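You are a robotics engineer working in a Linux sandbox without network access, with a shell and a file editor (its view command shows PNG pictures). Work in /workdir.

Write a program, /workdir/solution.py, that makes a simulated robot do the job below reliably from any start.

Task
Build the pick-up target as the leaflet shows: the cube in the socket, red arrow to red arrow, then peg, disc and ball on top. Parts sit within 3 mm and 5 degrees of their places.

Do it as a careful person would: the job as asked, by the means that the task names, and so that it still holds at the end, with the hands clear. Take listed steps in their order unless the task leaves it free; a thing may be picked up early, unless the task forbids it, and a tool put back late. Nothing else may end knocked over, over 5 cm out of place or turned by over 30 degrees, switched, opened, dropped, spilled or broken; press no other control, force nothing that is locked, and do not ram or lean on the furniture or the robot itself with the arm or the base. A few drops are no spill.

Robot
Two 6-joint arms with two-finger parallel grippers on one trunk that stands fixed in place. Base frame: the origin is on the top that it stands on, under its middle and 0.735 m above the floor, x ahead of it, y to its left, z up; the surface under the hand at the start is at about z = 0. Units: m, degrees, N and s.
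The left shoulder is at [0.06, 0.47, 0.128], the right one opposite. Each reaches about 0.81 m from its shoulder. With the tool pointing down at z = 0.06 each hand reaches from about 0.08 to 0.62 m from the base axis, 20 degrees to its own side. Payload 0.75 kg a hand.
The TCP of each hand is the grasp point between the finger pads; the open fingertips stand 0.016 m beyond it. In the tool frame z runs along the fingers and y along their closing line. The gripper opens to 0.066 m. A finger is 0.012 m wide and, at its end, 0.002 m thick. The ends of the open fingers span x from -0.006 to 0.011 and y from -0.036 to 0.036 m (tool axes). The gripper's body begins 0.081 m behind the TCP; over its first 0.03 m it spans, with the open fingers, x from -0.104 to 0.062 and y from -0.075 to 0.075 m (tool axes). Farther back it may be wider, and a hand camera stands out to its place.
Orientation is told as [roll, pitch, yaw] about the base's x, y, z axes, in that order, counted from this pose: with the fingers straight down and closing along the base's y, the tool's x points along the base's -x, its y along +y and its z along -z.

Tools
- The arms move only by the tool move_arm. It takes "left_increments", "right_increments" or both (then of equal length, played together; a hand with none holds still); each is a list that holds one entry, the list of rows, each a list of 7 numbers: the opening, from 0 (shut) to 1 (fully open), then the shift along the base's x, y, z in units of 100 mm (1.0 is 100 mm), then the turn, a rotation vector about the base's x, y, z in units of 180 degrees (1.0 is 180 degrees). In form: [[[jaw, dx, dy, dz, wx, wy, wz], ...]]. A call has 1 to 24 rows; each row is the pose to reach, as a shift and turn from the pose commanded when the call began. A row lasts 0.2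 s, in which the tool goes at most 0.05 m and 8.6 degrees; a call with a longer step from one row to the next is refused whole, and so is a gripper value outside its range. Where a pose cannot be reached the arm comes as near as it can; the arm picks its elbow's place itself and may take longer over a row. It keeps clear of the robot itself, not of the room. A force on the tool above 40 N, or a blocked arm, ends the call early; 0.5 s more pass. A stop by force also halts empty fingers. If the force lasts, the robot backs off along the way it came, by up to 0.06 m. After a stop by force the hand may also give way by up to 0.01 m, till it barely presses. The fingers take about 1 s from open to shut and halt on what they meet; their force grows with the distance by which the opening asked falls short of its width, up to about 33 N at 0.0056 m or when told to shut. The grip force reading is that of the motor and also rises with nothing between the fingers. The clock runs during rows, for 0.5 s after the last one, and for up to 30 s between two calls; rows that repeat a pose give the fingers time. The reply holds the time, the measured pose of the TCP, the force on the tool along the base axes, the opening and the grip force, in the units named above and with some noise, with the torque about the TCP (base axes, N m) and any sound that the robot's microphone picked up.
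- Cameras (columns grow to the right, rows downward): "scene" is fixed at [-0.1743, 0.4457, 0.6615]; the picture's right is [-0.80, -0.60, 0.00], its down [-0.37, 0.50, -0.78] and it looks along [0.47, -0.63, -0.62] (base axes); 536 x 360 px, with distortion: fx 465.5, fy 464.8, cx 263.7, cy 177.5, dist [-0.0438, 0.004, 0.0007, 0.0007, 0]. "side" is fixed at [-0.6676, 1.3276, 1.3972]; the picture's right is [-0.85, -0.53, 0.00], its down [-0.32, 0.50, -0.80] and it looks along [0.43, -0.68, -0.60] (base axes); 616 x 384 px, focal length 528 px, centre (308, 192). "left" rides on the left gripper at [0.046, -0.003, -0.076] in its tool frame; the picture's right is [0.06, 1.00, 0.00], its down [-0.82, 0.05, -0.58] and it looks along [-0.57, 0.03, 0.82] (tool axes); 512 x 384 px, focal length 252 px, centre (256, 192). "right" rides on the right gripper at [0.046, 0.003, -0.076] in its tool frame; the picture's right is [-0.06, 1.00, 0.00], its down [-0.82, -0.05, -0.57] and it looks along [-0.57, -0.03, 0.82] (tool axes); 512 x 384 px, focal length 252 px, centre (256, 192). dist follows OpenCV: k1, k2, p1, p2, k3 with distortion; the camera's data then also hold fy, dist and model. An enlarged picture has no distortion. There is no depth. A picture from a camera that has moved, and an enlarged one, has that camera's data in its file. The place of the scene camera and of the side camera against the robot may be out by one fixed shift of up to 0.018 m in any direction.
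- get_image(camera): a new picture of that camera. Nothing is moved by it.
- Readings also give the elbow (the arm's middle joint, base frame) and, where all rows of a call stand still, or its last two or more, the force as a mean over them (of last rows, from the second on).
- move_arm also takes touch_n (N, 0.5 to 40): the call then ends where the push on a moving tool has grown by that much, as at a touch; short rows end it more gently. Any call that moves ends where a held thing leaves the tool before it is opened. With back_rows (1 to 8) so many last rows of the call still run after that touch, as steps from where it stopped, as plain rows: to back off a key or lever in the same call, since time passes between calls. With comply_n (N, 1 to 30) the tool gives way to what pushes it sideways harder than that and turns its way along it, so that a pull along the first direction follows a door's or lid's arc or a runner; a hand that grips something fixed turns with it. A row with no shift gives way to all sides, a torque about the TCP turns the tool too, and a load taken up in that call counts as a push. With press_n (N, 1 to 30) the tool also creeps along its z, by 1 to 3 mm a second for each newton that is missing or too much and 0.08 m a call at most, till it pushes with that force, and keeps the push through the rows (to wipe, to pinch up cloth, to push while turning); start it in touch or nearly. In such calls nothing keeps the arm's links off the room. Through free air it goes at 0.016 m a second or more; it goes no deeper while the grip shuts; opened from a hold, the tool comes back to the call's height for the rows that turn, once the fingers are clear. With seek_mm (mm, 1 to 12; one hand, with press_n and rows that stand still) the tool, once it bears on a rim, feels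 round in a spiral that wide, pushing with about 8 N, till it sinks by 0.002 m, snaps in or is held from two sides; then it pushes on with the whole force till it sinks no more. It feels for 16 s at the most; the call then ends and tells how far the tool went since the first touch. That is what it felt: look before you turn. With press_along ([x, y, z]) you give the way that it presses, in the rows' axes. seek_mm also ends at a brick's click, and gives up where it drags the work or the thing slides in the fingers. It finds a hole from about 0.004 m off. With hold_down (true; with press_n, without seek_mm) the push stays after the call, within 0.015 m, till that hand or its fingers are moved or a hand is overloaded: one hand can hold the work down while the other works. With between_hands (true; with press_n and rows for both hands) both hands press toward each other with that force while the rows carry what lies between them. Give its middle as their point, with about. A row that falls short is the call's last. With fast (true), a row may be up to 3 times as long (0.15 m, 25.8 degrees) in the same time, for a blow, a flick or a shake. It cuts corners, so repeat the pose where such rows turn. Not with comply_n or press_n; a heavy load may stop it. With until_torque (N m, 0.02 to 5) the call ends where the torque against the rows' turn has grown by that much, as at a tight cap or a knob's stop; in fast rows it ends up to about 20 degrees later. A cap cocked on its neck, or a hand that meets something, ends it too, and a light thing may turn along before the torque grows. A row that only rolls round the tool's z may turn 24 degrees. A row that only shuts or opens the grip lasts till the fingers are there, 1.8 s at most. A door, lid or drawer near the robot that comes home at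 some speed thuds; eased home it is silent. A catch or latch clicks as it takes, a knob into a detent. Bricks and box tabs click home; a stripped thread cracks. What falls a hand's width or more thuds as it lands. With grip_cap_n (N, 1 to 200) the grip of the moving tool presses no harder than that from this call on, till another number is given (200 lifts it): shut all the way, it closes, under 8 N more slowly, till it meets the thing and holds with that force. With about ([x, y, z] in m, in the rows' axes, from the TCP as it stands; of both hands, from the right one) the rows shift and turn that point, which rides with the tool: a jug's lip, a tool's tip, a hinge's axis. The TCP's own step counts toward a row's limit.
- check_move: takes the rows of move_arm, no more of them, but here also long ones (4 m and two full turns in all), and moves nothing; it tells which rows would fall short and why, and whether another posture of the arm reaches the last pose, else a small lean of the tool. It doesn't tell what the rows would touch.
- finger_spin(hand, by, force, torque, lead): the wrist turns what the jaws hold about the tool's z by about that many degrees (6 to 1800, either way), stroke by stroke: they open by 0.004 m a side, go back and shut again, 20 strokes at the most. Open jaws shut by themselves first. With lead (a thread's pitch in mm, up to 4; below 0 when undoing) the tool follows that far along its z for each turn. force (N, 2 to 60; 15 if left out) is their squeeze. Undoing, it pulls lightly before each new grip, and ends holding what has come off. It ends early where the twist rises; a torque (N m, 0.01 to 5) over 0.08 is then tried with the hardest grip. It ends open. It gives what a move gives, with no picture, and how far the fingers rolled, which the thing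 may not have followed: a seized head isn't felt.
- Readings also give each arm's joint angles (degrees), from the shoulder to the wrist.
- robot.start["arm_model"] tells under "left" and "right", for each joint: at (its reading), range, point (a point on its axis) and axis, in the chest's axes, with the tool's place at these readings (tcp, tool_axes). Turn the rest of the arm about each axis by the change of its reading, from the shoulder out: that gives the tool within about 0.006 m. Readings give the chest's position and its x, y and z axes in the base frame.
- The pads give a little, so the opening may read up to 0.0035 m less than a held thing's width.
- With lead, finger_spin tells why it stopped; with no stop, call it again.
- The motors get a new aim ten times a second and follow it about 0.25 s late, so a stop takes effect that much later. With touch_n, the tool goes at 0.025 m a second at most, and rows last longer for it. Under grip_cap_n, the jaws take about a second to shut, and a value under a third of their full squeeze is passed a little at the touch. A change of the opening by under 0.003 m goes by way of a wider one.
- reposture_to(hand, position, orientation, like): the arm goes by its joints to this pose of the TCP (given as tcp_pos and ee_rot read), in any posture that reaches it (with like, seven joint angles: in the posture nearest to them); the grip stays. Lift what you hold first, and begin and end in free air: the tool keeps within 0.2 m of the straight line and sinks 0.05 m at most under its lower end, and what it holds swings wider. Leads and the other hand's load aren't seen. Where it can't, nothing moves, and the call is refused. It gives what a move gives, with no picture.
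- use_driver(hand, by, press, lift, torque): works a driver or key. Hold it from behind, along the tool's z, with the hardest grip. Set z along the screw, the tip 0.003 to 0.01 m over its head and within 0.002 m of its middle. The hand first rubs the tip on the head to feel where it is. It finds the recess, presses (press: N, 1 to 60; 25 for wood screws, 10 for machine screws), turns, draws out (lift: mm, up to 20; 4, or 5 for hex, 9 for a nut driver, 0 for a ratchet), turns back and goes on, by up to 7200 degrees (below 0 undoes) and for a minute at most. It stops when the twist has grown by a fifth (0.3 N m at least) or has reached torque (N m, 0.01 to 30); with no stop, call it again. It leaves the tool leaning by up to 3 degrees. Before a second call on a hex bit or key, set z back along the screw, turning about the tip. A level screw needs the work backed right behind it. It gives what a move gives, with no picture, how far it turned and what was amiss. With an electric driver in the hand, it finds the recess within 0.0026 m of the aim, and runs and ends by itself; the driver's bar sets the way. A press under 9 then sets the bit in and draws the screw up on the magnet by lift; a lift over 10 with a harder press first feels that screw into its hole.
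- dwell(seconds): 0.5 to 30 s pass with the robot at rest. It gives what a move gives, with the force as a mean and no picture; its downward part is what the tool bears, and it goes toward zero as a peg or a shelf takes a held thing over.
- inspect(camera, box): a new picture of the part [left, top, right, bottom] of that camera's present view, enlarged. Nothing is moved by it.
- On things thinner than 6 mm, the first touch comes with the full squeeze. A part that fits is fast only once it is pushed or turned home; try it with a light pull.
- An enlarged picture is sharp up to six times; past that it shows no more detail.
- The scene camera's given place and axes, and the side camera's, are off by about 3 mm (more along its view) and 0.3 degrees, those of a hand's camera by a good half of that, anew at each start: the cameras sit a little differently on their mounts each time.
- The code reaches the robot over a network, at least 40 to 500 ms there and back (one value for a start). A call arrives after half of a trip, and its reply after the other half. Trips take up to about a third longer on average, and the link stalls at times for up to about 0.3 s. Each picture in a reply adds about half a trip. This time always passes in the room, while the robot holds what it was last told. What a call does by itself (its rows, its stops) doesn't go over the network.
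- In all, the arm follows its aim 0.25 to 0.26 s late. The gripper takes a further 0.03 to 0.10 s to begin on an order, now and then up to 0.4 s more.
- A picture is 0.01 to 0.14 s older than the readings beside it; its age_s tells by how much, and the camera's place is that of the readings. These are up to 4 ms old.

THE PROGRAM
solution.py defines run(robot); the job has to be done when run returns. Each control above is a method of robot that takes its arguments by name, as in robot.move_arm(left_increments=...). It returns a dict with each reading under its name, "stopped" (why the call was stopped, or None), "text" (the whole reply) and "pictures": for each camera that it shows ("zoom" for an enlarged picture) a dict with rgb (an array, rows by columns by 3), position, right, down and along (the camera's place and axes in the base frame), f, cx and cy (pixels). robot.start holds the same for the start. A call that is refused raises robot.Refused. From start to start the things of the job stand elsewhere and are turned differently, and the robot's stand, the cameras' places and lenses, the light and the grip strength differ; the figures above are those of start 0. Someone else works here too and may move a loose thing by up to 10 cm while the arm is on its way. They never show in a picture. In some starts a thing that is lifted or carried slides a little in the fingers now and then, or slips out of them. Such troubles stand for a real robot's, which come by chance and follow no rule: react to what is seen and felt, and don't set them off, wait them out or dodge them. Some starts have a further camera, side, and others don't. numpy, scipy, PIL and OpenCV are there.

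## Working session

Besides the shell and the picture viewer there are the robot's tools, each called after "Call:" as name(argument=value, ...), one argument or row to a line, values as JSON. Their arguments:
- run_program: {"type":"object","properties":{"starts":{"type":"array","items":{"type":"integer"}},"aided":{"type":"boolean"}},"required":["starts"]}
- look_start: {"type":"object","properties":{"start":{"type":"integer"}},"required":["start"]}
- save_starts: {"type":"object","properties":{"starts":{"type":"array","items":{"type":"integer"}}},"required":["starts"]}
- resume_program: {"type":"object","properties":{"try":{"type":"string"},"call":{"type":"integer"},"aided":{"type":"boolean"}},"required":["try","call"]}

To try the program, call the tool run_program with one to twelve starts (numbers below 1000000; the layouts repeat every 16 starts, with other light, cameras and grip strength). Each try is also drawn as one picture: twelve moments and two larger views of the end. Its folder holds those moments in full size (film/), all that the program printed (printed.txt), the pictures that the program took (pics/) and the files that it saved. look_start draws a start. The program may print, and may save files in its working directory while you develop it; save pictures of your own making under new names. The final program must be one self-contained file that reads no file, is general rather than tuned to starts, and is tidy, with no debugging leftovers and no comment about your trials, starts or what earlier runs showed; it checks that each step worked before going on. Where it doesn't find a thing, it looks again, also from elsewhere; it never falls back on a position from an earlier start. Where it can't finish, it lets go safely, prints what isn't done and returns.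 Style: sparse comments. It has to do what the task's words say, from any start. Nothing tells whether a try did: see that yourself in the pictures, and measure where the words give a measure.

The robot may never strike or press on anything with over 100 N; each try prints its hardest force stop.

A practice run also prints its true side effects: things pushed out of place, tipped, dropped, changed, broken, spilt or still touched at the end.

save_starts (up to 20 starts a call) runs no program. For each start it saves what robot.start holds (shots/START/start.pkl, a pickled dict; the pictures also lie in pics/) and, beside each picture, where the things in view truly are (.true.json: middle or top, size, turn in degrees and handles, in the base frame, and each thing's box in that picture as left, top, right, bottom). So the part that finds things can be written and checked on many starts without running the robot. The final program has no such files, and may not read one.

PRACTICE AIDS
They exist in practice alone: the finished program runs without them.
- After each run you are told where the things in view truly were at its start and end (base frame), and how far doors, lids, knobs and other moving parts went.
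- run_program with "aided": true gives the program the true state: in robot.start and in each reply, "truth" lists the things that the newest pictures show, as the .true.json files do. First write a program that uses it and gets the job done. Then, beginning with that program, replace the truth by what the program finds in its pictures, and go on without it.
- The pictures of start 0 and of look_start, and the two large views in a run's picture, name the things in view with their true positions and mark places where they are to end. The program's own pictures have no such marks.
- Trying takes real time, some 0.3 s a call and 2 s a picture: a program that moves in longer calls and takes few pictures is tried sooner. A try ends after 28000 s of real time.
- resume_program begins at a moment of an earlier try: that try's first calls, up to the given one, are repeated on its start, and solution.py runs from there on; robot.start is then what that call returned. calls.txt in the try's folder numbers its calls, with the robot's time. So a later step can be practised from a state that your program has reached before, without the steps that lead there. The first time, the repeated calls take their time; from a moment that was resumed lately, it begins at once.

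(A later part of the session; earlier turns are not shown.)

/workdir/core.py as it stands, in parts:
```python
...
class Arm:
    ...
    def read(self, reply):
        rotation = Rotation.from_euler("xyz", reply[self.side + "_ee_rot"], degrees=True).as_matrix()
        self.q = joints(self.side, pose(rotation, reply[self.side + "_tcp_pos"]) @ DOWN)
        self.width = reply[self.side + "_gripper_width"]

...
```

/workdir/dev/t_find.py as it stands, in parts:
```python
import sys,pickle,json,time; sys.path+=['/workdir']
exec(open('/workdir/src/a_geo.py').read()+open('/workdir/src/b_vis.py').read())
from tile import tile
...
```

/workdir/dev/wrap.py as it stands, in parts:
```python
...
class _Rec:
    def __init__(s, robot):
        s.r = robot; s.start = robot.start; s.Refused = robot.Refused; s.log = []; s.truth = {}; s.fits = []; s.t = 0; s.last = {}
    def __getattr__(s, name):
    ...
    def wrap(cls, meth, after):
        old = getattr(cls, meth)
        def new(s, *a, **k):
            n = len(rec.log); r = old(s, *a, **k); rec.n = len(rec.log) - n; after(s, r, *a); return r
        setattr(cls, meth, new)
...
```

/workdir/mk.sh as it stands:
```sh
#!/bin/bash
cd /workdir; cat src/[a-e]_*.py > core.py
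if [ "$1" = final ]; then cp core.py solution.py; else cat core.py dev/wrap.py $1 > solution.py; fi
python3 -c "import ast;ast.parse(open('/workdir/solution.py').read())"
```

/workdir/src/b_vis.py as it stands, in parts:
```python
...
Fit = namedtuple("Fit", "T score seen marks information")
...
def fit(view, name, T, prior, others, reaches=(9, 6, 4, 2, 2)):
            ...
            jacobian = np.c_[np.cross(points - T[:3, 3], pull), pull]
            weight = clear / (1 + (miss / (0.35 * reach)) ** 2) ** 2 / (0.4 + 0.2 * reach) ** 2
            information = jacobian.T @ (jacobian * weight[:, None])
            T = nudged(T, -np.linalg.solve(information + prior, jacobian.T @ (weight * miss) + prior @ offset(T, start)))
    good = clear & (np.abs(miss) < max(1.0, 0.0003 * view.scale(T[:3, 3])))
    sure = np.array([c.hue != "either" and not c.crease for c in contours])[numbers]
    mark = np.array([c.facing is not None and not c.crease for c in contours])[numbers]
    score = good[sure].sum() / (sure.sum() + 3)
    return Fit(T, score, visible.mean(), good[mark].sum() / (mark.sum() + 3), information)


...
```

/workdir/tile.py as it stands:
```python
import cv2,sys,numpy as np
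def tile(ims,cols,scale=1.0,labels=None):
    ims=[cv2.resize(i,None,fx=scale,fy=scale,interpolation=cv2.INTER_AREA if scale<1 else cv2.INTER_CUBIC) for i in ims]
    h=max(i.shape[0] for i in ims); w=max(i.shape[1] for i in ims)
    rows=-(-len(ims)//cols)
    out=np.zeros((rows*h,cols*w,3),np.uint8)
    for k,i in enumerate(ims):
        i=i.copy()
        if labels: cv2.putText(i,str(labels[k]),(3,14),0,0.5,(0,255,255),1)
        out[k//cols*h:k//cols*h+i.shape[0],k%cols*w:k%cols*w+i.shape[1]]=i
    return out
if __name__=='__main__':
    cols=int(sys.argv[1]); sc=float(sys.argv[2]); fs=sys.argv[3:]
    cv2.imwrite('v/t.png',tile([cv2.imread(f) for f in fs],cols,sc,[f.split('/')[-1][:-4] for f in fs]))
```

View /workdir/runs/014_start2/film.png

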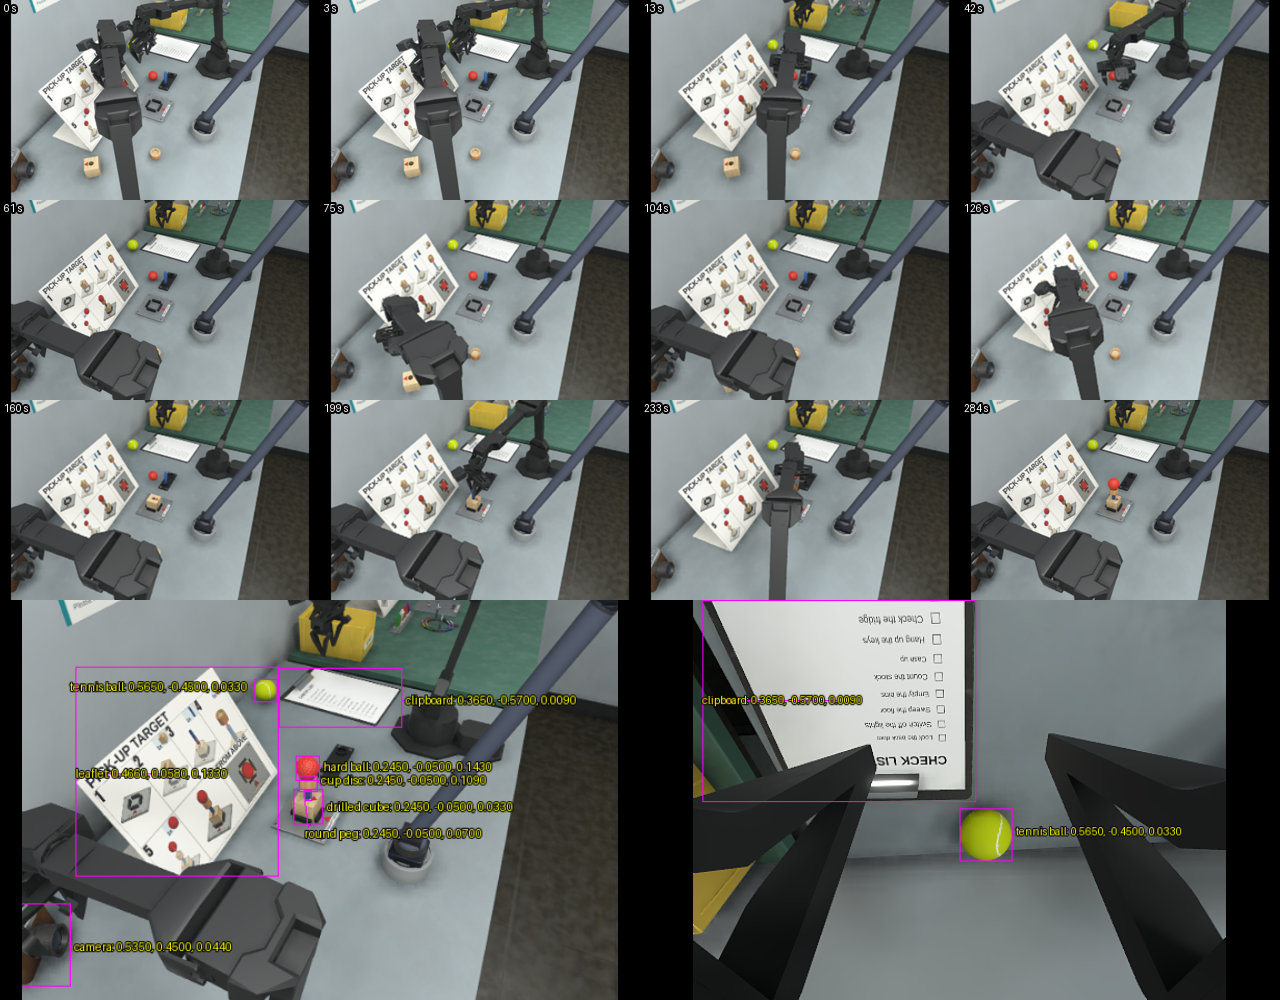

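```bash
cd /workdir && sed -n 1,200p runs/014_start2/detail.txt | cut -c1-220
```

```text
[1]   spot scene leaflet (False,) 0.63 seen 0.97 marks 0.00 [470.73  63.03   4.93] tilt 0.8 hd 1.1 | true [466.  58. 133.] tilt 0 yaw -89.0
[2]   spot side leaflet (False,) 0.82 seen 0.74 marks 0.00 [461.02  69.81   1.69] tilt 0.6 hd 1.1 | true [466.  58. 133.] tilt 0 yaw -89.0
[4]   spot scene plate (False,) 0.93 seen 0.98 marks 0.68 [251.88 -47.2    7.95] tilt 0.4 hd -0.0
[6]   spot scene ball (False,) 0.96 seen 1.00 marks 0.00 [ 342.15 -236.29   23.78] tilt 0.0 hd -5.9 | true [ 333. -235.   25.] tilt 0 yaw -139.0
[8]   spot scene peg (False,) 0.93 seen 1.00 marks 0.00 [ 262.28 -210.55   48.16] tilt 0.3 hd 4.1 | true [ 255. -212.   48.] tilt 0 yaw 90.0
[11]   spot scene cube (False,) 0.96 seen 1.00 marks 0.91 [320.86 332.64  23.64] tilt 1.0 hd -143.1 | true [314. 329.  25.] tilt 0 yaw 127.0
[13]   spot scene disc (False,) 0.96 seen 1.00 marks 0.94 [139.94 187.42  13.7 ] tilt 0.9 hd 3.5 | true [135. 183.  13.] tilt 0 yaw -22.0
[17]   track left plate 0.99 seen 0.92 marks 0.99 [226.24 -57.55   8.51] tilt 4.7 hd 0.8
[19]   track left plate 0.99 seen 0.86 marks 0.99 [252.99 -49.15   8.46] tilt 0.6 hd -0.1
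[21]   track left plate 0.97 seen 0.87 marks 0.76 [254.73 -44.59   9.21] tilt 0.4 hd 0.3
[23]   track left plate 0.99 seen 0.90 marks 0.99 [252.07 -42.84   7.91] tilt 0.5 hd 0.5
[25]   track left plate 0.99 seen 0.84 marks 0.98 [251.23 -42.62   8.27] tilt 0.1 hd 0.6
[29]   track right plate 0.99 seen 0.88 marks 0.99 [221.25 -53.17   8.24] tilt 5.6 hd 3.4
[31]   track right plate 0.99 seen 0.90 marks 0.98 [253.8  -46.03   8.36] tilt 4.2 hd 0.3
[33]   track right plate 0.97 seen 0.89 marks 0.98 [247.01 -44.54  11.57] tilt 0.4 hd 0.3
[35]   track right plate 0.99 seen 0.85 marks 0.99 [241.21 -49.86   8.1 ] tilt 0.2 hd 0.2
[37]   track right plate 0.99 seen 0.86 marks 0.97 [241.58 -49.96   8.11] tilt 0.1 hd 0.3
[39]   track scene plate 0.95 seen 0.97 marks 0.66 [252.05 -47.57   7.56] tilt 0.6 hd 0.0
[40]   track side plate 0.98 seen 1.00 marks 0.98 [243.16 -36.95   0.64] tilt 0.3 hd -0.0
[42]   spot scene ball (False,) 0.95 seen 1.00 marks 0.00 [ 331.27 -237.6    24.78] tilt 0.0 hd 5.3 | true [ 333. -235.   25.] tilt 0 yaw -139.0
[44]   spot scene peg (False,) 0.93 seen 1.00 marks 0.00 [ 252.01 -213.31   48.13] tilt 0.4 hd -4.9 | true [ 255. -212.   48.] tilt 0 yaw 90.0
[49]   spot scene cube (False,) 0.22 seen 0.66 marks 0.26 [573.21 434.68  26.84] tilt 0.4 hd -150.6 | true [314. 329.  25.] tilt 0 yaw 127.0
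[51]   spot side cube (False,) 0.95 seen 1.00 marks 0.93 [311.23 330.63  25.79] tilt 0.7 hd -143.2 | true [314. 329.  25.] tilt 0 yaw 127.0
[56]   spot scene disc (False,) 0.42 seen 0.31 marks 0.62 [ 628.05 -306.02   13.48] tilt 0.2 hd 5.5 | true [135. 183.  13.] tilt 0 yaw -22.0
[58]   spot side disc (False,) 0.96 seen 1.00 marks 0.95 [129.77 182.92  16.65] tilt 0.4 hd 1.3 | true [135. 183.  13.] tilt 0 yaw -22.0
[59]   calib [241.53 -49.63   8.  ] tilt 0.0 hd 0.3 [ 1.61  0.24 -0.37 -4.5   0.78  0.62 -0.07  0.02 -0.   -1.48  0.83 -0.85] [ 2.56  0.77 -0.6  -5.38 -0.83  5.58  0.15 -0.18  0.03 -0.13  0.65 -1.83] [-10.52  -2.06   0.4
[60]   track scene ball 0.95 seen 1.00 marks 0.00 [ 331.53 -238.21   24.34] tilt 0.0 hd -0.1 | true [ 333. -235.   25.] tilt 0 yaw -139.0
[61]   track scene peg 0.74 seen 0.97 marks 0.00 [ 251.33 -211.62   49.39] tilt 0.4 hd -3.5 | true [ 255. -212.   48.] tilt 0 yaw 90.0
[62]   track scene cube 0.02 seen 1.00 marks 0.06 [301.19 324.82  25.66] tilt 0.0 hd -144.2 | true [314. 329.  25.] tilt 0 yaw 127.0
[63]   track side cube 0.95 seen 1.00 marks 0.93 [311.27 330.63  25.74] tilt 0.7 hd -143.3 | true [314. 329.  25.] tilt 0 yaw 127.0
[64]   track scene disc 0.22 seen 1.00 marks 0.16 [128.77 187.23  17.15] tilt 0.2 hd 1.6 | true [135. 183.  13.] tilt 0 yaw -22.0
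[65]   track side disc 0.97 seen 1.00 marks 0.95 [129.81 182.97  16.54] tilt 0.4 hd 0.5 | true [135. 183.  13.] tilt 0 yaw -22.0
[65] plan cube left cost 0.6 tilt 8 
[67]   track left cube 0.13 seen 1.00 marks 0.00 [312.93 334.03  25.79] tilt 0.3 hd -141.3 | true [285. 374.  25.] tilt 0 yaw 128.0
[69]   spot left cube (False,) 0.95 seen 1.00 marks 0.85 [284.99 374.81  26.16] tilt 0.2 hd -141.3 | true [285. 374.  25.] tilt 0 yaw 128.0
[69] The cube is not where it was; looking again
[71]   track scene ball 0.95 seen 1.00 marks 0.00 [ 331.48 -238.07   24.45] tilt 0.0 hd -0.3 | true [ 333. -235.   25.] tilt 0 yaw -139.0
[72]   track scene peg 0.74 seen 0.97 marks 0.00 [ 251.33 -211.63   49.38] tilt 0.4 hd -3.5 | true [ 255. -212.   48.] tilt 0 yaw 90.0
[73]   track scene cube 0.18 seen 1.00 marks 0.01 [280.01 376.7   26.38] tilt 0.7 hd -141.4 | true [285. 374.  25.] tilt 0 yaw 128.0
[74]   track side cube 0.95 seen 1.00 marks 0.93 [282.12 375.93  26.07] tilt 0.6 hd -141.6 | true [285. 374.  25.] tilt 0 yaw 128.0
[75]   track scene disc 0.26 seen 1.00 marks 0.20 [128.84 187.05  16.88] tilt 0.3 hd 2.7 | true [135. 183.  13.] tilt 0 yaw -22.0
[76]   track side disc 0.95 seen 1.00 marks 0.91 [129.79 182.95  16.6 ] tilt 0.4 hd 0.9 | true [135. 183.  13.] tilt 0 yaw -22.0
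[76] plan cube left cost 0.6 tilt 8 
[78]   track left cube 0.93 seen 1.00 marks 0.81 [286.15 375.08  27.19] tilt 0.3 hd -141.3 | true [285. 374.  25.] tilt 0 yaw 128.0
[80]   track left cube 0.82 seen 1.00 marks 0.82 [285.77 375.22  26.99] tilt 0.3 hd -141.2 | true [285. 374.  25.] tilt 0 yaw 128.0
[82]   track left cube 0.82 seen 0.91 marks 0.63 [286.08 375.21  26.95] tilt 0.4 hd -141.1 | true [285. 374.  25.] tilt 0 yaw 128.0
[86]   spot left cube (False,) 0.95 seen 1.00 marks 0.91 [286.08 375.1   26.92] tilt 0.3 hd -141.3 | true [285. 374.  25.] tilt 0 yaw 128.0
[86] The cube is not where it was; looking again
[88]   track scene ball 0.95 seen 1.00 marks 0.00 [ 331.56 -238.27   24.29] tilt 0.0 hd -0.2 | true [ 333. -235.   25.] tilt 0 yaw -139.0
[89]   track scene peg 0.74 seen 0.97 marks 0.00 [ 251.32 -211.6    49.4 ] tilt 0.4 hd -3.6 | true [ 255. -212.   48.] tilt 0 yaw 90.0
[90]   track scene cube 0.19 seen 1.00 marks 0.04 [279.85 376.83  26.62] tilt 0.8 hd -141.5 | true [285. 374.  25.] tilt 0 yaw 128.0
[91]   track side cube 0.95 seen 1.00 marks 0.93 [282.11 375.91  26.13] tilt 0.6 hd -141.6 | true [285. 374.  25.] tilt 0 yaw 128.0
[92]   track scene disc 0.46 seen 1.00 marks 0.40 [128.8  187.09  16.92] tilt 0.7 hd 3.6 | true [135. 183.  13.] tilt 0 yaw -22.0
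[93]   track side disc 0.96 seen 1.00 marks 0.93 [129.79 182.95  16.6 ] tilt 0.4 hd 0.9 | true [135. 183.  13.] tilt 0 yaw -22.0
[93] plan cube left cost 0.6 tilt 8 
[95]   track left cube 0.88 seen 1.00 marks 0.69 [286.15 375.    26.71] tilt 0.3 hd -141.3 | true [285. 374.  25.] tilt 0 yaw 128.0
[97]   track left cube 0.83 seen 1.00 marks 0.82 [286.26 375.24  27.  ] tilt 0.4 hd -141.2 | true [285. 374.  25.] tilt 0 yaw 128.0
[99]   track left cube 0.82 seen 0.89 marks 0.65 [285.95 375.15  26.9 ] tilt 0.4 hd -141.1 | true [285. 374.  25.] tilt 0 yaw 128.0
[102]   load cube 0.86 w 0.0496 in [ 1.76 -0.55 10.22] [-8.71 -0.01] [286.26 376.42  71.82] tilt 0.7 hd -140.9 | true [286. 375.  69.] tilt 0 yaw 129.0
[106]   load cube 0.92 w 0.0493 in [ 1.88  1.05 22.03] [-16.38  -0.06] [241.79 -52.77  58.51] tilt 7.8 hd 0.1 | true [246. -54.  58.] tilt 8 yaw -90.0
[107]   track left plate 0.97 seen 0.35 marks 0.96 [241.37 -48.94   8.08] tilt 0.2 hd 0.3
[109]   load cube 0.91 w 0.0493 in [ 2.04  0.96 22.05] [-16.25  -0.06] [241.13 -47.49  47.13] tilt 0.6 hd 0.1 | true [245. -49.  46.] tilt 1 yaw -90.0
[110]   track left plate 0.97 seen 0.28 marks 0.97 [241.52 -49.03   8.5 ] tilt 0.1 hd 0.3
[111]   poise n 1 pred [ 0.37 -0.24] gap 5.7 q [ 67.  31.  76.  12.  58. -25.]
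[112] lower cube [ 1.93 -2.45  1.59] [-4.2 10.2  6.2]
[115]   load cube 0.92 w 0.0493 in [ 2.15  0.93 22.11] [-16.29  -0.15] [241.32 -46.95  49.83] tilt 0.6 hd 0.3 | true [245. -49.  49.] tilt 1 yaw -90.0
[116]   track left plate 0.97 seen 0.28 marks 0.97 [241.23 -49.03   8.41] tilt 0.2 hd 0.3
[120]   poise n 4 pred [ 0.49 -0.06] gap 8.5 q [ 67.  31.  76.  12.  57. -25.]
[121]   lower cube [-0.2   0.87 -3.97] [1.1 0.2 2.5]
[123]   pressed n 2 1.2 [ 1.9  0.5 10.5] cube off [-0.01 -0.16]
[127]   track left plate 0.82 seen 0.45 marks 0.97 [241.52 -49.31   8.15] tilt 0.2 hd 0.3
[128]   track left cube 0.95 seen 0.88 marks 0.97 [241.79 -49.27  34.03] tilt 0.7 hd 0.3 | true [245. -50.  33.] tilt 0 yaw -90.0
[128]   seated cube True [0.34 0.07 0.  ]
[130]   track scene cube 0.98 seen 0.78 marks 0.94 [241.44 -49.29  33.95] tilt 1.1 hd 0.3 | true [245. -50.  33.] tilt 0 yaw -90.0
[131]   track scene ball 0.96 seen 1.00 marks 0.00 [ 331.52 -238.2    24.35] tilt 0.0 hd -1.6 | true [ 333. -235.   25.] tilt 0 yaw -139.0
[132]   track scene peg 0.74 seen 0.97 marks 0.00 [ 251.32 -211.59   49.4 ] tilt 0.4 hd -3.6 | true [ 255. -212.   48.] tilt 0 yaw 90.0
[133]   track scene disc 0.18 seen 1.00 marks 0.10 [128.99 186.87  16.68] tilt 0.2 hd 1.8 | true [135. 183.  13.] tilt 0 yaw -22.0
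[134]   track side disc 0.96 seen 1.00 marks 0.93 [129.78 182.93  16.65] tilt 0.4 hd 0.8 | true [135. 183.  13.] tilt 0 yaw -22.0
[134] plan peg right cost 0.1 tilt 8 
[136]   track right peg 0.92 seen 0.83 marks 0.00 [ 253.64 -212.45   50.45] tilt 0.3 hd -3.2 | true [ 255. -212.   48.] tilt 0 yaw 90.0
[138]   track right peg 0.92 seen 0.85 marks 0.00 [ 253.55 -212.04   50.04] tilt 0.3 hd -1.7 | true [ 255. -212.   48.] tilt 0 yaw 90.0
[141]   track right peg 0.90 seen 0.88 marks 0.00 [ 253.28 -211.6    50.22] tilt 0.4 hd -2.8 | true [ 255. -212.   48.] tilt 0 yaw 90.0
[144]   load peg 0.93 w 0.0146 in [ 3.31  0.88 23.74] [-8.14 -0.6 ] [ 254.16 -212.    106.78] tilt 0.4 hd -3.3 | true [ 255. -212.  105.] tilt 0 yaw 90.0
[146]   load peg 0.96 w 0.0146 in [ 3.93  1.21 23.52] [-7.9  -0.28] [239.81 -50.61 125.11] tilt 0.3 hd 10.4 | true [244. -50. 123.] tilt 0 yaw 112.0
[147]   track right cube 0.98 seen 0.67 marks 0.97 [241.28 -50.29  34.  ] tilt 0.2 hd 0.2 | true [245. -50.  33.] tilt 0 yaw -90.0
[149]   load peg 0.97 w 0.0146 in [ 3.87  1.38 23.43] [-8.02 -0.36] [240.78 -49.01 105.38] tilt 0.2 hd 10.9 | true [245. -49. 104.] tilt 0 yaw 113.0
[150]   track right cube 0.98 seen 0.66 marks 0.95 [241.03 -50.02  34.22] tilt 0.3 hd 0.3 | true [245. -50.  33.] tilt 0 yaw -90.0
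[156]   poise n 6 pred [0.3 0.3] gap 7.2 q [65. 15. 90.  4. 68.  5.]
[157] lower peg [1.27 2.89 1.21] [-2.2 -3.  10.6]
[160]   load peg 0.95 w 0.0146 in [ 4.29  1.66 23.4 ] [-9.67  0.15] [241.31 -48.83 106.25] tilt 1.5 hd 11.2 | true [246. -49. 105.] tilt 1 yaw 113.0
[161]   track right cube 0.98 seen 0.65 marks 0.95 [241.31 -49.97  34.2 ] tilt 0.3 hd 0.3 | true [245. -50.  33.] tilt 0 yaw -90.0
[162]   poise n 1 pred [-0.32 -0.24] gap 6.7 q [65. 14. 91.  3. 66.  5.]
[163]   lower peg [ -0.53  -1.25 -10.3 ] [-1.2 -1.   2.3]
[166]   pressed n 3 -0.2 [ 0.2  1.4 14.4] peg off [-2.26  0.44]
[170]   track right cube 0.87 seen 0.66 marks 0.81 [241.4  -49.51  34.42] tilt 0.4 hd 0.2 | true [245. -50.  33.] tilt 0 yaw -90.0
[171]   track right peg 0.97 seen 0.65 marks 0.00 [241.22 -49.86  72.38] tilt 0.4 hd 9.8 | true [245. -50.  70.] tilt 0 yaw 113.0
[171]   seated peg True [ 0.05 -0.23  0.  ]
[173]   track scene peg 0.91 seen 0.63 marks 0.00 [241.4  -48.83  70.5 ] tilt 0.3 hd -2.4 | true [245. -50.  70.] tilt 0 yaw 113.0
[174]   track scene ball 0.95 seen 1.00 marks 0.00 [ 331.51 -238.15   24.38] tilt 0.0 hd -0.2 | true [ 333. -235.   25.] tilt 0 yaw -139.0
[175]   track scene disc 0.09 seen 1.00 marks 0.00 [128.88 186.88  16.58] tilt 0.1 hd 2.0 | true [135. 183.  13.] tilt 0 yaw -22.0
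[176]   track side disc 0.97 seen 1.00 marks 0.95 [129.76 182.89  16.73] tilt 0.4 hd 0.9 | true [135. 183.  13.] tilt 0 yaw -22.0
[176] plan disc left cost 0.1 tilt 8 
[178]   track left disc 0.88 seen 1.00 marks 0.71 [131.82 183.58  15.45] tilt 1.0 hd 0.3 | true [135. 183.  13.] tilt 0 yaw -22.0
[180]   track left disc 0.88 seen 1.00 marks 0.67 [131.99 183.53  15.06] tilt 1.0 hd 1.2 | true [135. 183.  13.] tilt 0 yaw -22.0
[182]   track left disc 0.86 seen 1.00 marks 0.63 [131.81 183.77  15.  ] tilt 1.1 hd 2.8 | true [135. 183.  13.] tilt 0 yaw -22.0
[186]   load disc 0.82 w 0.0375 in [1.53 0.44 6.91] [-7.11 -0.07] [131.95 185.27  58.79] tilt 0.8 hd 3.7 | true [135. 184.  57.] tilt 0 yaw -22.0
[188]   load disc 0.83 w 0.037 in [1.23 0.53 7.19] [-7.16 -0.13] [242.25 -49.4  147.61] tilt 0.6 hd 5.8 | true [247. -51. 146.] tilt 2 yaw -25.0
[189]   track left cube 0.92 seen 0.65 marks 0.81 [241.33 -48.48  33.34] tilt 0.7 hd 0.2 | true [245. -50.  33.] tilt 0 yaw -90.0
[190]   track left peg 0.94 seen 0.23 marks 0.00 [241.03 -48.25  70.34] tilt 0.2 hd 0.3 | true [245. -50.  70.] tilt 0 yaw 113.0
[192]   load disc 0.81 w 0.037 in [1.32 0.74 7.88] [-7.21 -0.23] [241.19 -48.74 121.44] tilt 0.8 hd 6.2 | true [246. -50. 120.] tilt 2 yaw -26.0
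[193]   track left cube 0.95 seen 0.58 marks 0.86 [241.48 -48.55  33.46] tilt 0.6 hd 0.3 | true [245. -50.  33.] tilt 0 yaw -90.0
[194]   track left peg 0.00 seen 0.00 marks 0.00 
[195]   poise n 1 pred [ 0.03 -0.03] gap 1.7 q [69. 36. 55.  5. 82. -0.]
[196]   lower disc [ 0.16  0.38 -5.78] [-0.2  4.   1.6]
[198]   pressed n 2 0.1 [-1.5  3.9  4.5] disc off [-2.41  0.29]
[202]   track left cube 0.94 seen 0.51 marks 0.78 [241.37 -48.97  33.41] tilt 0.6 hd 0.5 | true [245. -50.  33.] tilt 0 yaw -90.0
[203]   track left peg 0.00 seen 0.00 marks 0.00 
[204]   track left disc 0.86 seen 1.00 marks 0.74 [240.9  -48.5  110.51] tilt 0.8 hd 6.0 | true [245. -50. 109.] tilt 0 yaw -26.0
[204]   seated disc True [-0.12  0.27  0.  ]
[206]   track scene disc 0.97 seen 1.00 marks 0.93 [240.43 -47.61 111.05] tilt 1.2 hd -1.5 | true [245. -50. 109.] tilt 0 yaw -26.0
[207]   track scene ball 0.95 seen 1.00 marks 0.00 [ 331.52 -238.19   24.35] tilt 0.0 hd -0.3 | true [ 333. -235.   25.] tilt 0 yaw -139.0
[207] plan ball right cost 0.3 tilt 0 
[209]   track right ball 0.88 seen 1.00 marks 0.00 [ 332.59 -233.97   25.99] tilt 0.3 hd 0.6 | true [ 333. -235.   25.] tilt 0 yaw -139.0
[211]   track right ball 0.81 seen 1.00 marks 0.00 [ 332.37 -233.59   25.91] tilt 0.2 hd -2.5 | true [ 333. -235.   25.] tilt 0 yaw -139.0
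[213]   track right ball 0.76 seen 1.00 marks 0.00 [ 332.39 -233.52   25.89] tilt 0.3 hd 1.1 | true [ 333. -235.   25.] tilt 0 yaw -139.0
[216]   load ball 0.83 w 0.0482 in [0.17 0.55 3.18] [-3.5  -0.04] [ 332.72 -232.22   62.04] tilt 3.7 hd -0.1 | true [ 333. -234.   61.] tilt 1 yaw -139.0
[218]   load ball 0.81 w 0.0479 in [0.14 1.41 0.89] [-2.02 -1.27] [238.27 -47.32 176.22] tilt 2.8 hd 31.0 | true [242. -47. 175.] tilt 5 yaw -108.0
[219]   track right disc 0.77 seen 0.45 marks 0.89 [241.55 -50.45 111.57] tilt 0.7 hd 0.2 | true [245. -50. 109.] tilt 0 yaw -26.0
[221]   load ball 0.82 w 0.0479 in [0.1  1.33 1.24] [-2.51 -1.24] [243.38 -51.06 153.52] tilt 2.8 hd 31.3 | true [247. -51. 152.] tilt 5 yaw -109.0
[222]   track right disc 0.70 seen 0.27 marks 0.00 [241.6  -50.08 110.71] tilt 0.7 hd -0.1 | true [245. -50. 109.] tilt 0 yaw -26.0
[223]   poise n 1 pred [0.37 0.15] gap 5.8 q [64. 20. 77.  5. 84.  1.]
[224]   lower ball [ 0.28  0.54 -3.37] [-2.5 -4.5  5. ]
[228]   track right disc 0.00 seen 0.00 marks 0.00 
[229]   track right ball 0.80 seen 1.00 marks 0.00 [241.88 -50.48 145.08] tilt 2.8 hd 31.6 | true [245. -50. 143.] tilt 5 yaw -109.0
[229]   seated ball True [ 0.68 -0.3   0.  ]
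[231]   track scene ball 0.86 seen 1.00 marks 0.00 [240.71 -48.76 144.16] tilt 0.0 hd -0.7 | true [245. -50. 143.] tilt 5 yaw -109.0
[231] Cube, peg, disc and ball sit in their places.
[231] cpu 17 sim 284.0
```

```bash
cd /workdir && ls v dev; grep -h "track .* cube" runs/01[34]_*/detail.txt | awk '{print $3,$5,$7,$9}' | sort -k4 -n | awk '$2>0.55' | head -40; python3 dev/ov.py 014_start2 78 82 95 99 128 180
```

```text
dev:
D8.pkl
c1.py
c2.py
c3.py
c4.py
c5.py
creep.py
creep2.py
e1.py
e2.py
e3.py
e4.py
e5.py
e6.py
e7.py
kin.py
lay.py
ov.py
refine.py
seq.py
seq2.py
t_find.py
t_plan.py
tau.py
vis0.py
wrap.py

v:
a.png
b.png
m0.png
m1.png
m2.png
m3.png
t.png
t2.png
right 0.62 0.62 0.32
left 0.84 0.56 0.53
left 0.88 0.52 0.62
left 0.82 0.91 0.63
right 0.85 0.74 0.64
right 0.88 0.74 0.64
left 0.82 0.89 0.65
right 0.84 0.42 0.67
right 0.87 0.75 0.67
left 0.88 1.00 0.69
left 0.89 0.90 0.70
left 0.89 0.87 0.71
left 0.91 0.54 0.72
right 0.89 0.63 0.72
left 0.90 0.90 0.73
right 0.87 0.74 0.73
left 0.90 1.00 0.76
right 0.87 0.66 0.76
left 0.86 0.53 0.77
left 0.92 0.87 0.77
left 0.92 1.00 0.77
right 0.92 0.64 0.77
left 0.92 1.00 0.78
left 0.94 0.51 0.78
right 0.88 0.65 0.78
right 0.91 0.88 0.78
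right 0.93 0.53 0.78
left 0.85 0.68 0.79
right 0.90 0.52 0.79
right 0.93 0.91 0.79
scene 0.91 0.33 0.79
left 0.94 1.00 0.80
right 0.88 0.64 0.80
right 0.88 0.75 0.80
left 0.85 0.90 0.81
left 0.92 0.65 0.81
left 0.93 1.00 0.81
left 0.94 1.00 0.81
right 0.87 0.66 0.81
right 0.91 0.74 0.81
```

View /workdir/v/t.png

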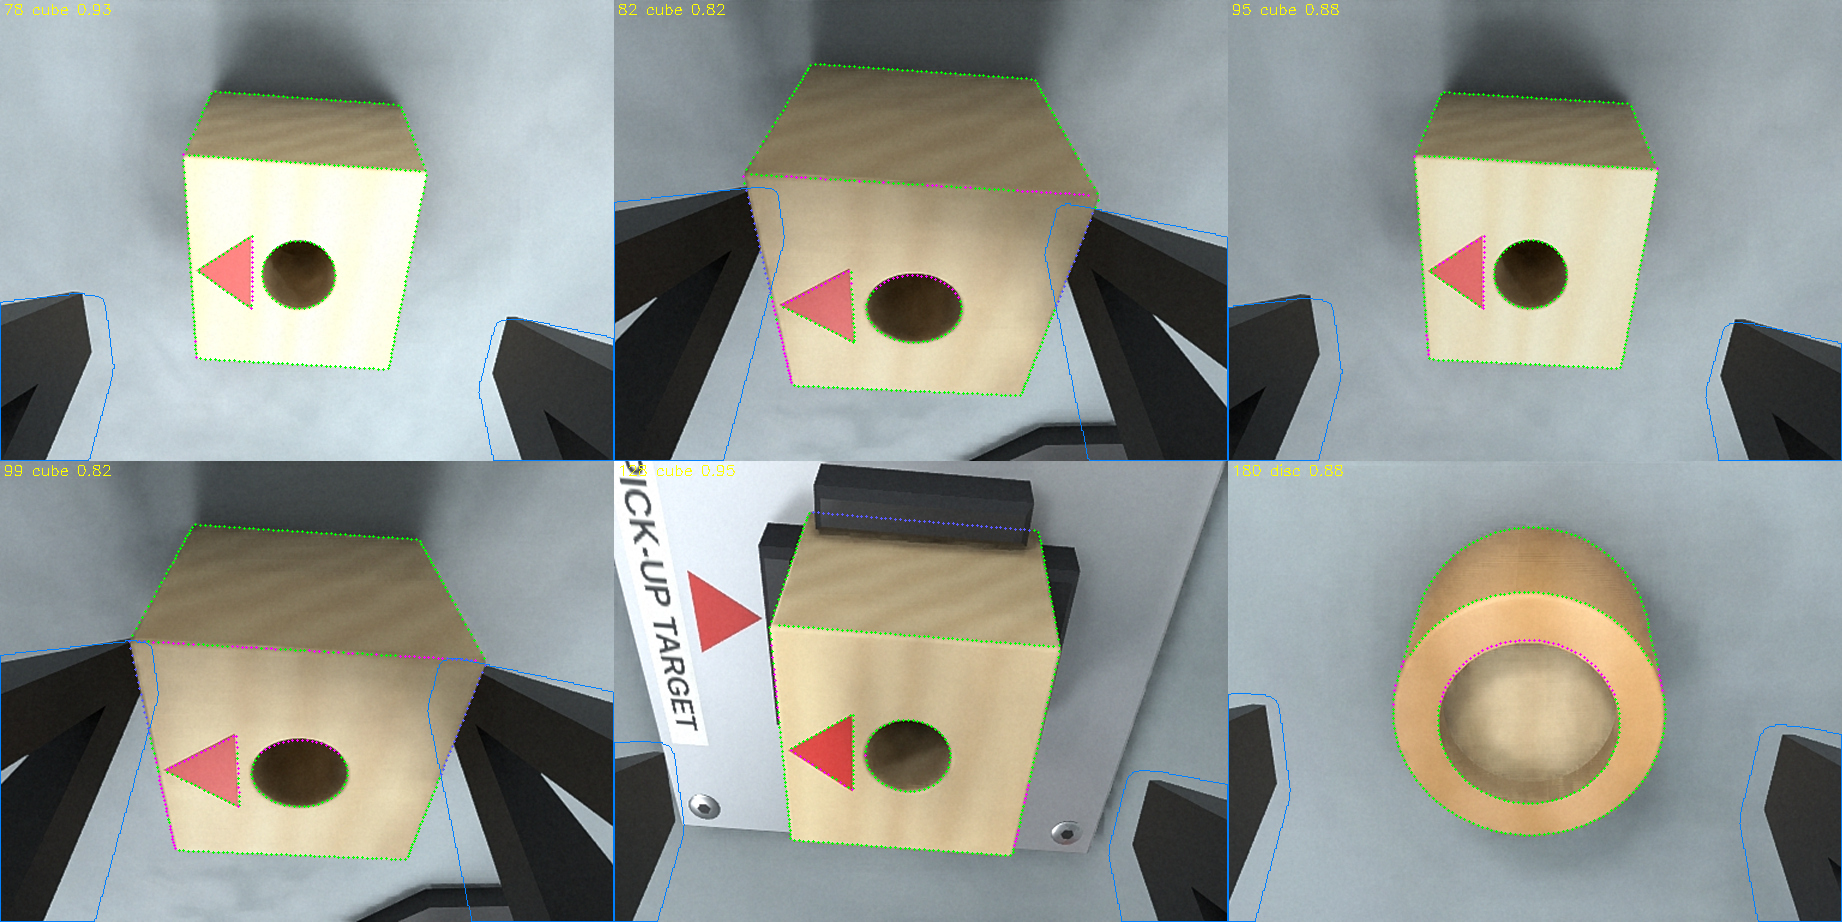

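```bash
cd /workdir && python3 - <<'E'
import re
p='src/b_vis.py'; s=open(p).read()
s=s.replace("return Fit(T, score, visible.mean(), good[mark].sum() / (mark.sum() + 3), information)","return Fit(T, score, visible.mean(), clear[mark].sum() / (mark.sum() + 3), information)")
open(p,'w').write(s)
p='dev/wrap.py'; s=open(p).read()
s=s.replace("s.t = 0; s.last = {}","s.t = 0; s.last = {}; s.aim = np.zeros(3); s.point = np.zeros(3)")
open(p,'w').write(s)
E
./mk.sh
```

```text
(no output)
```

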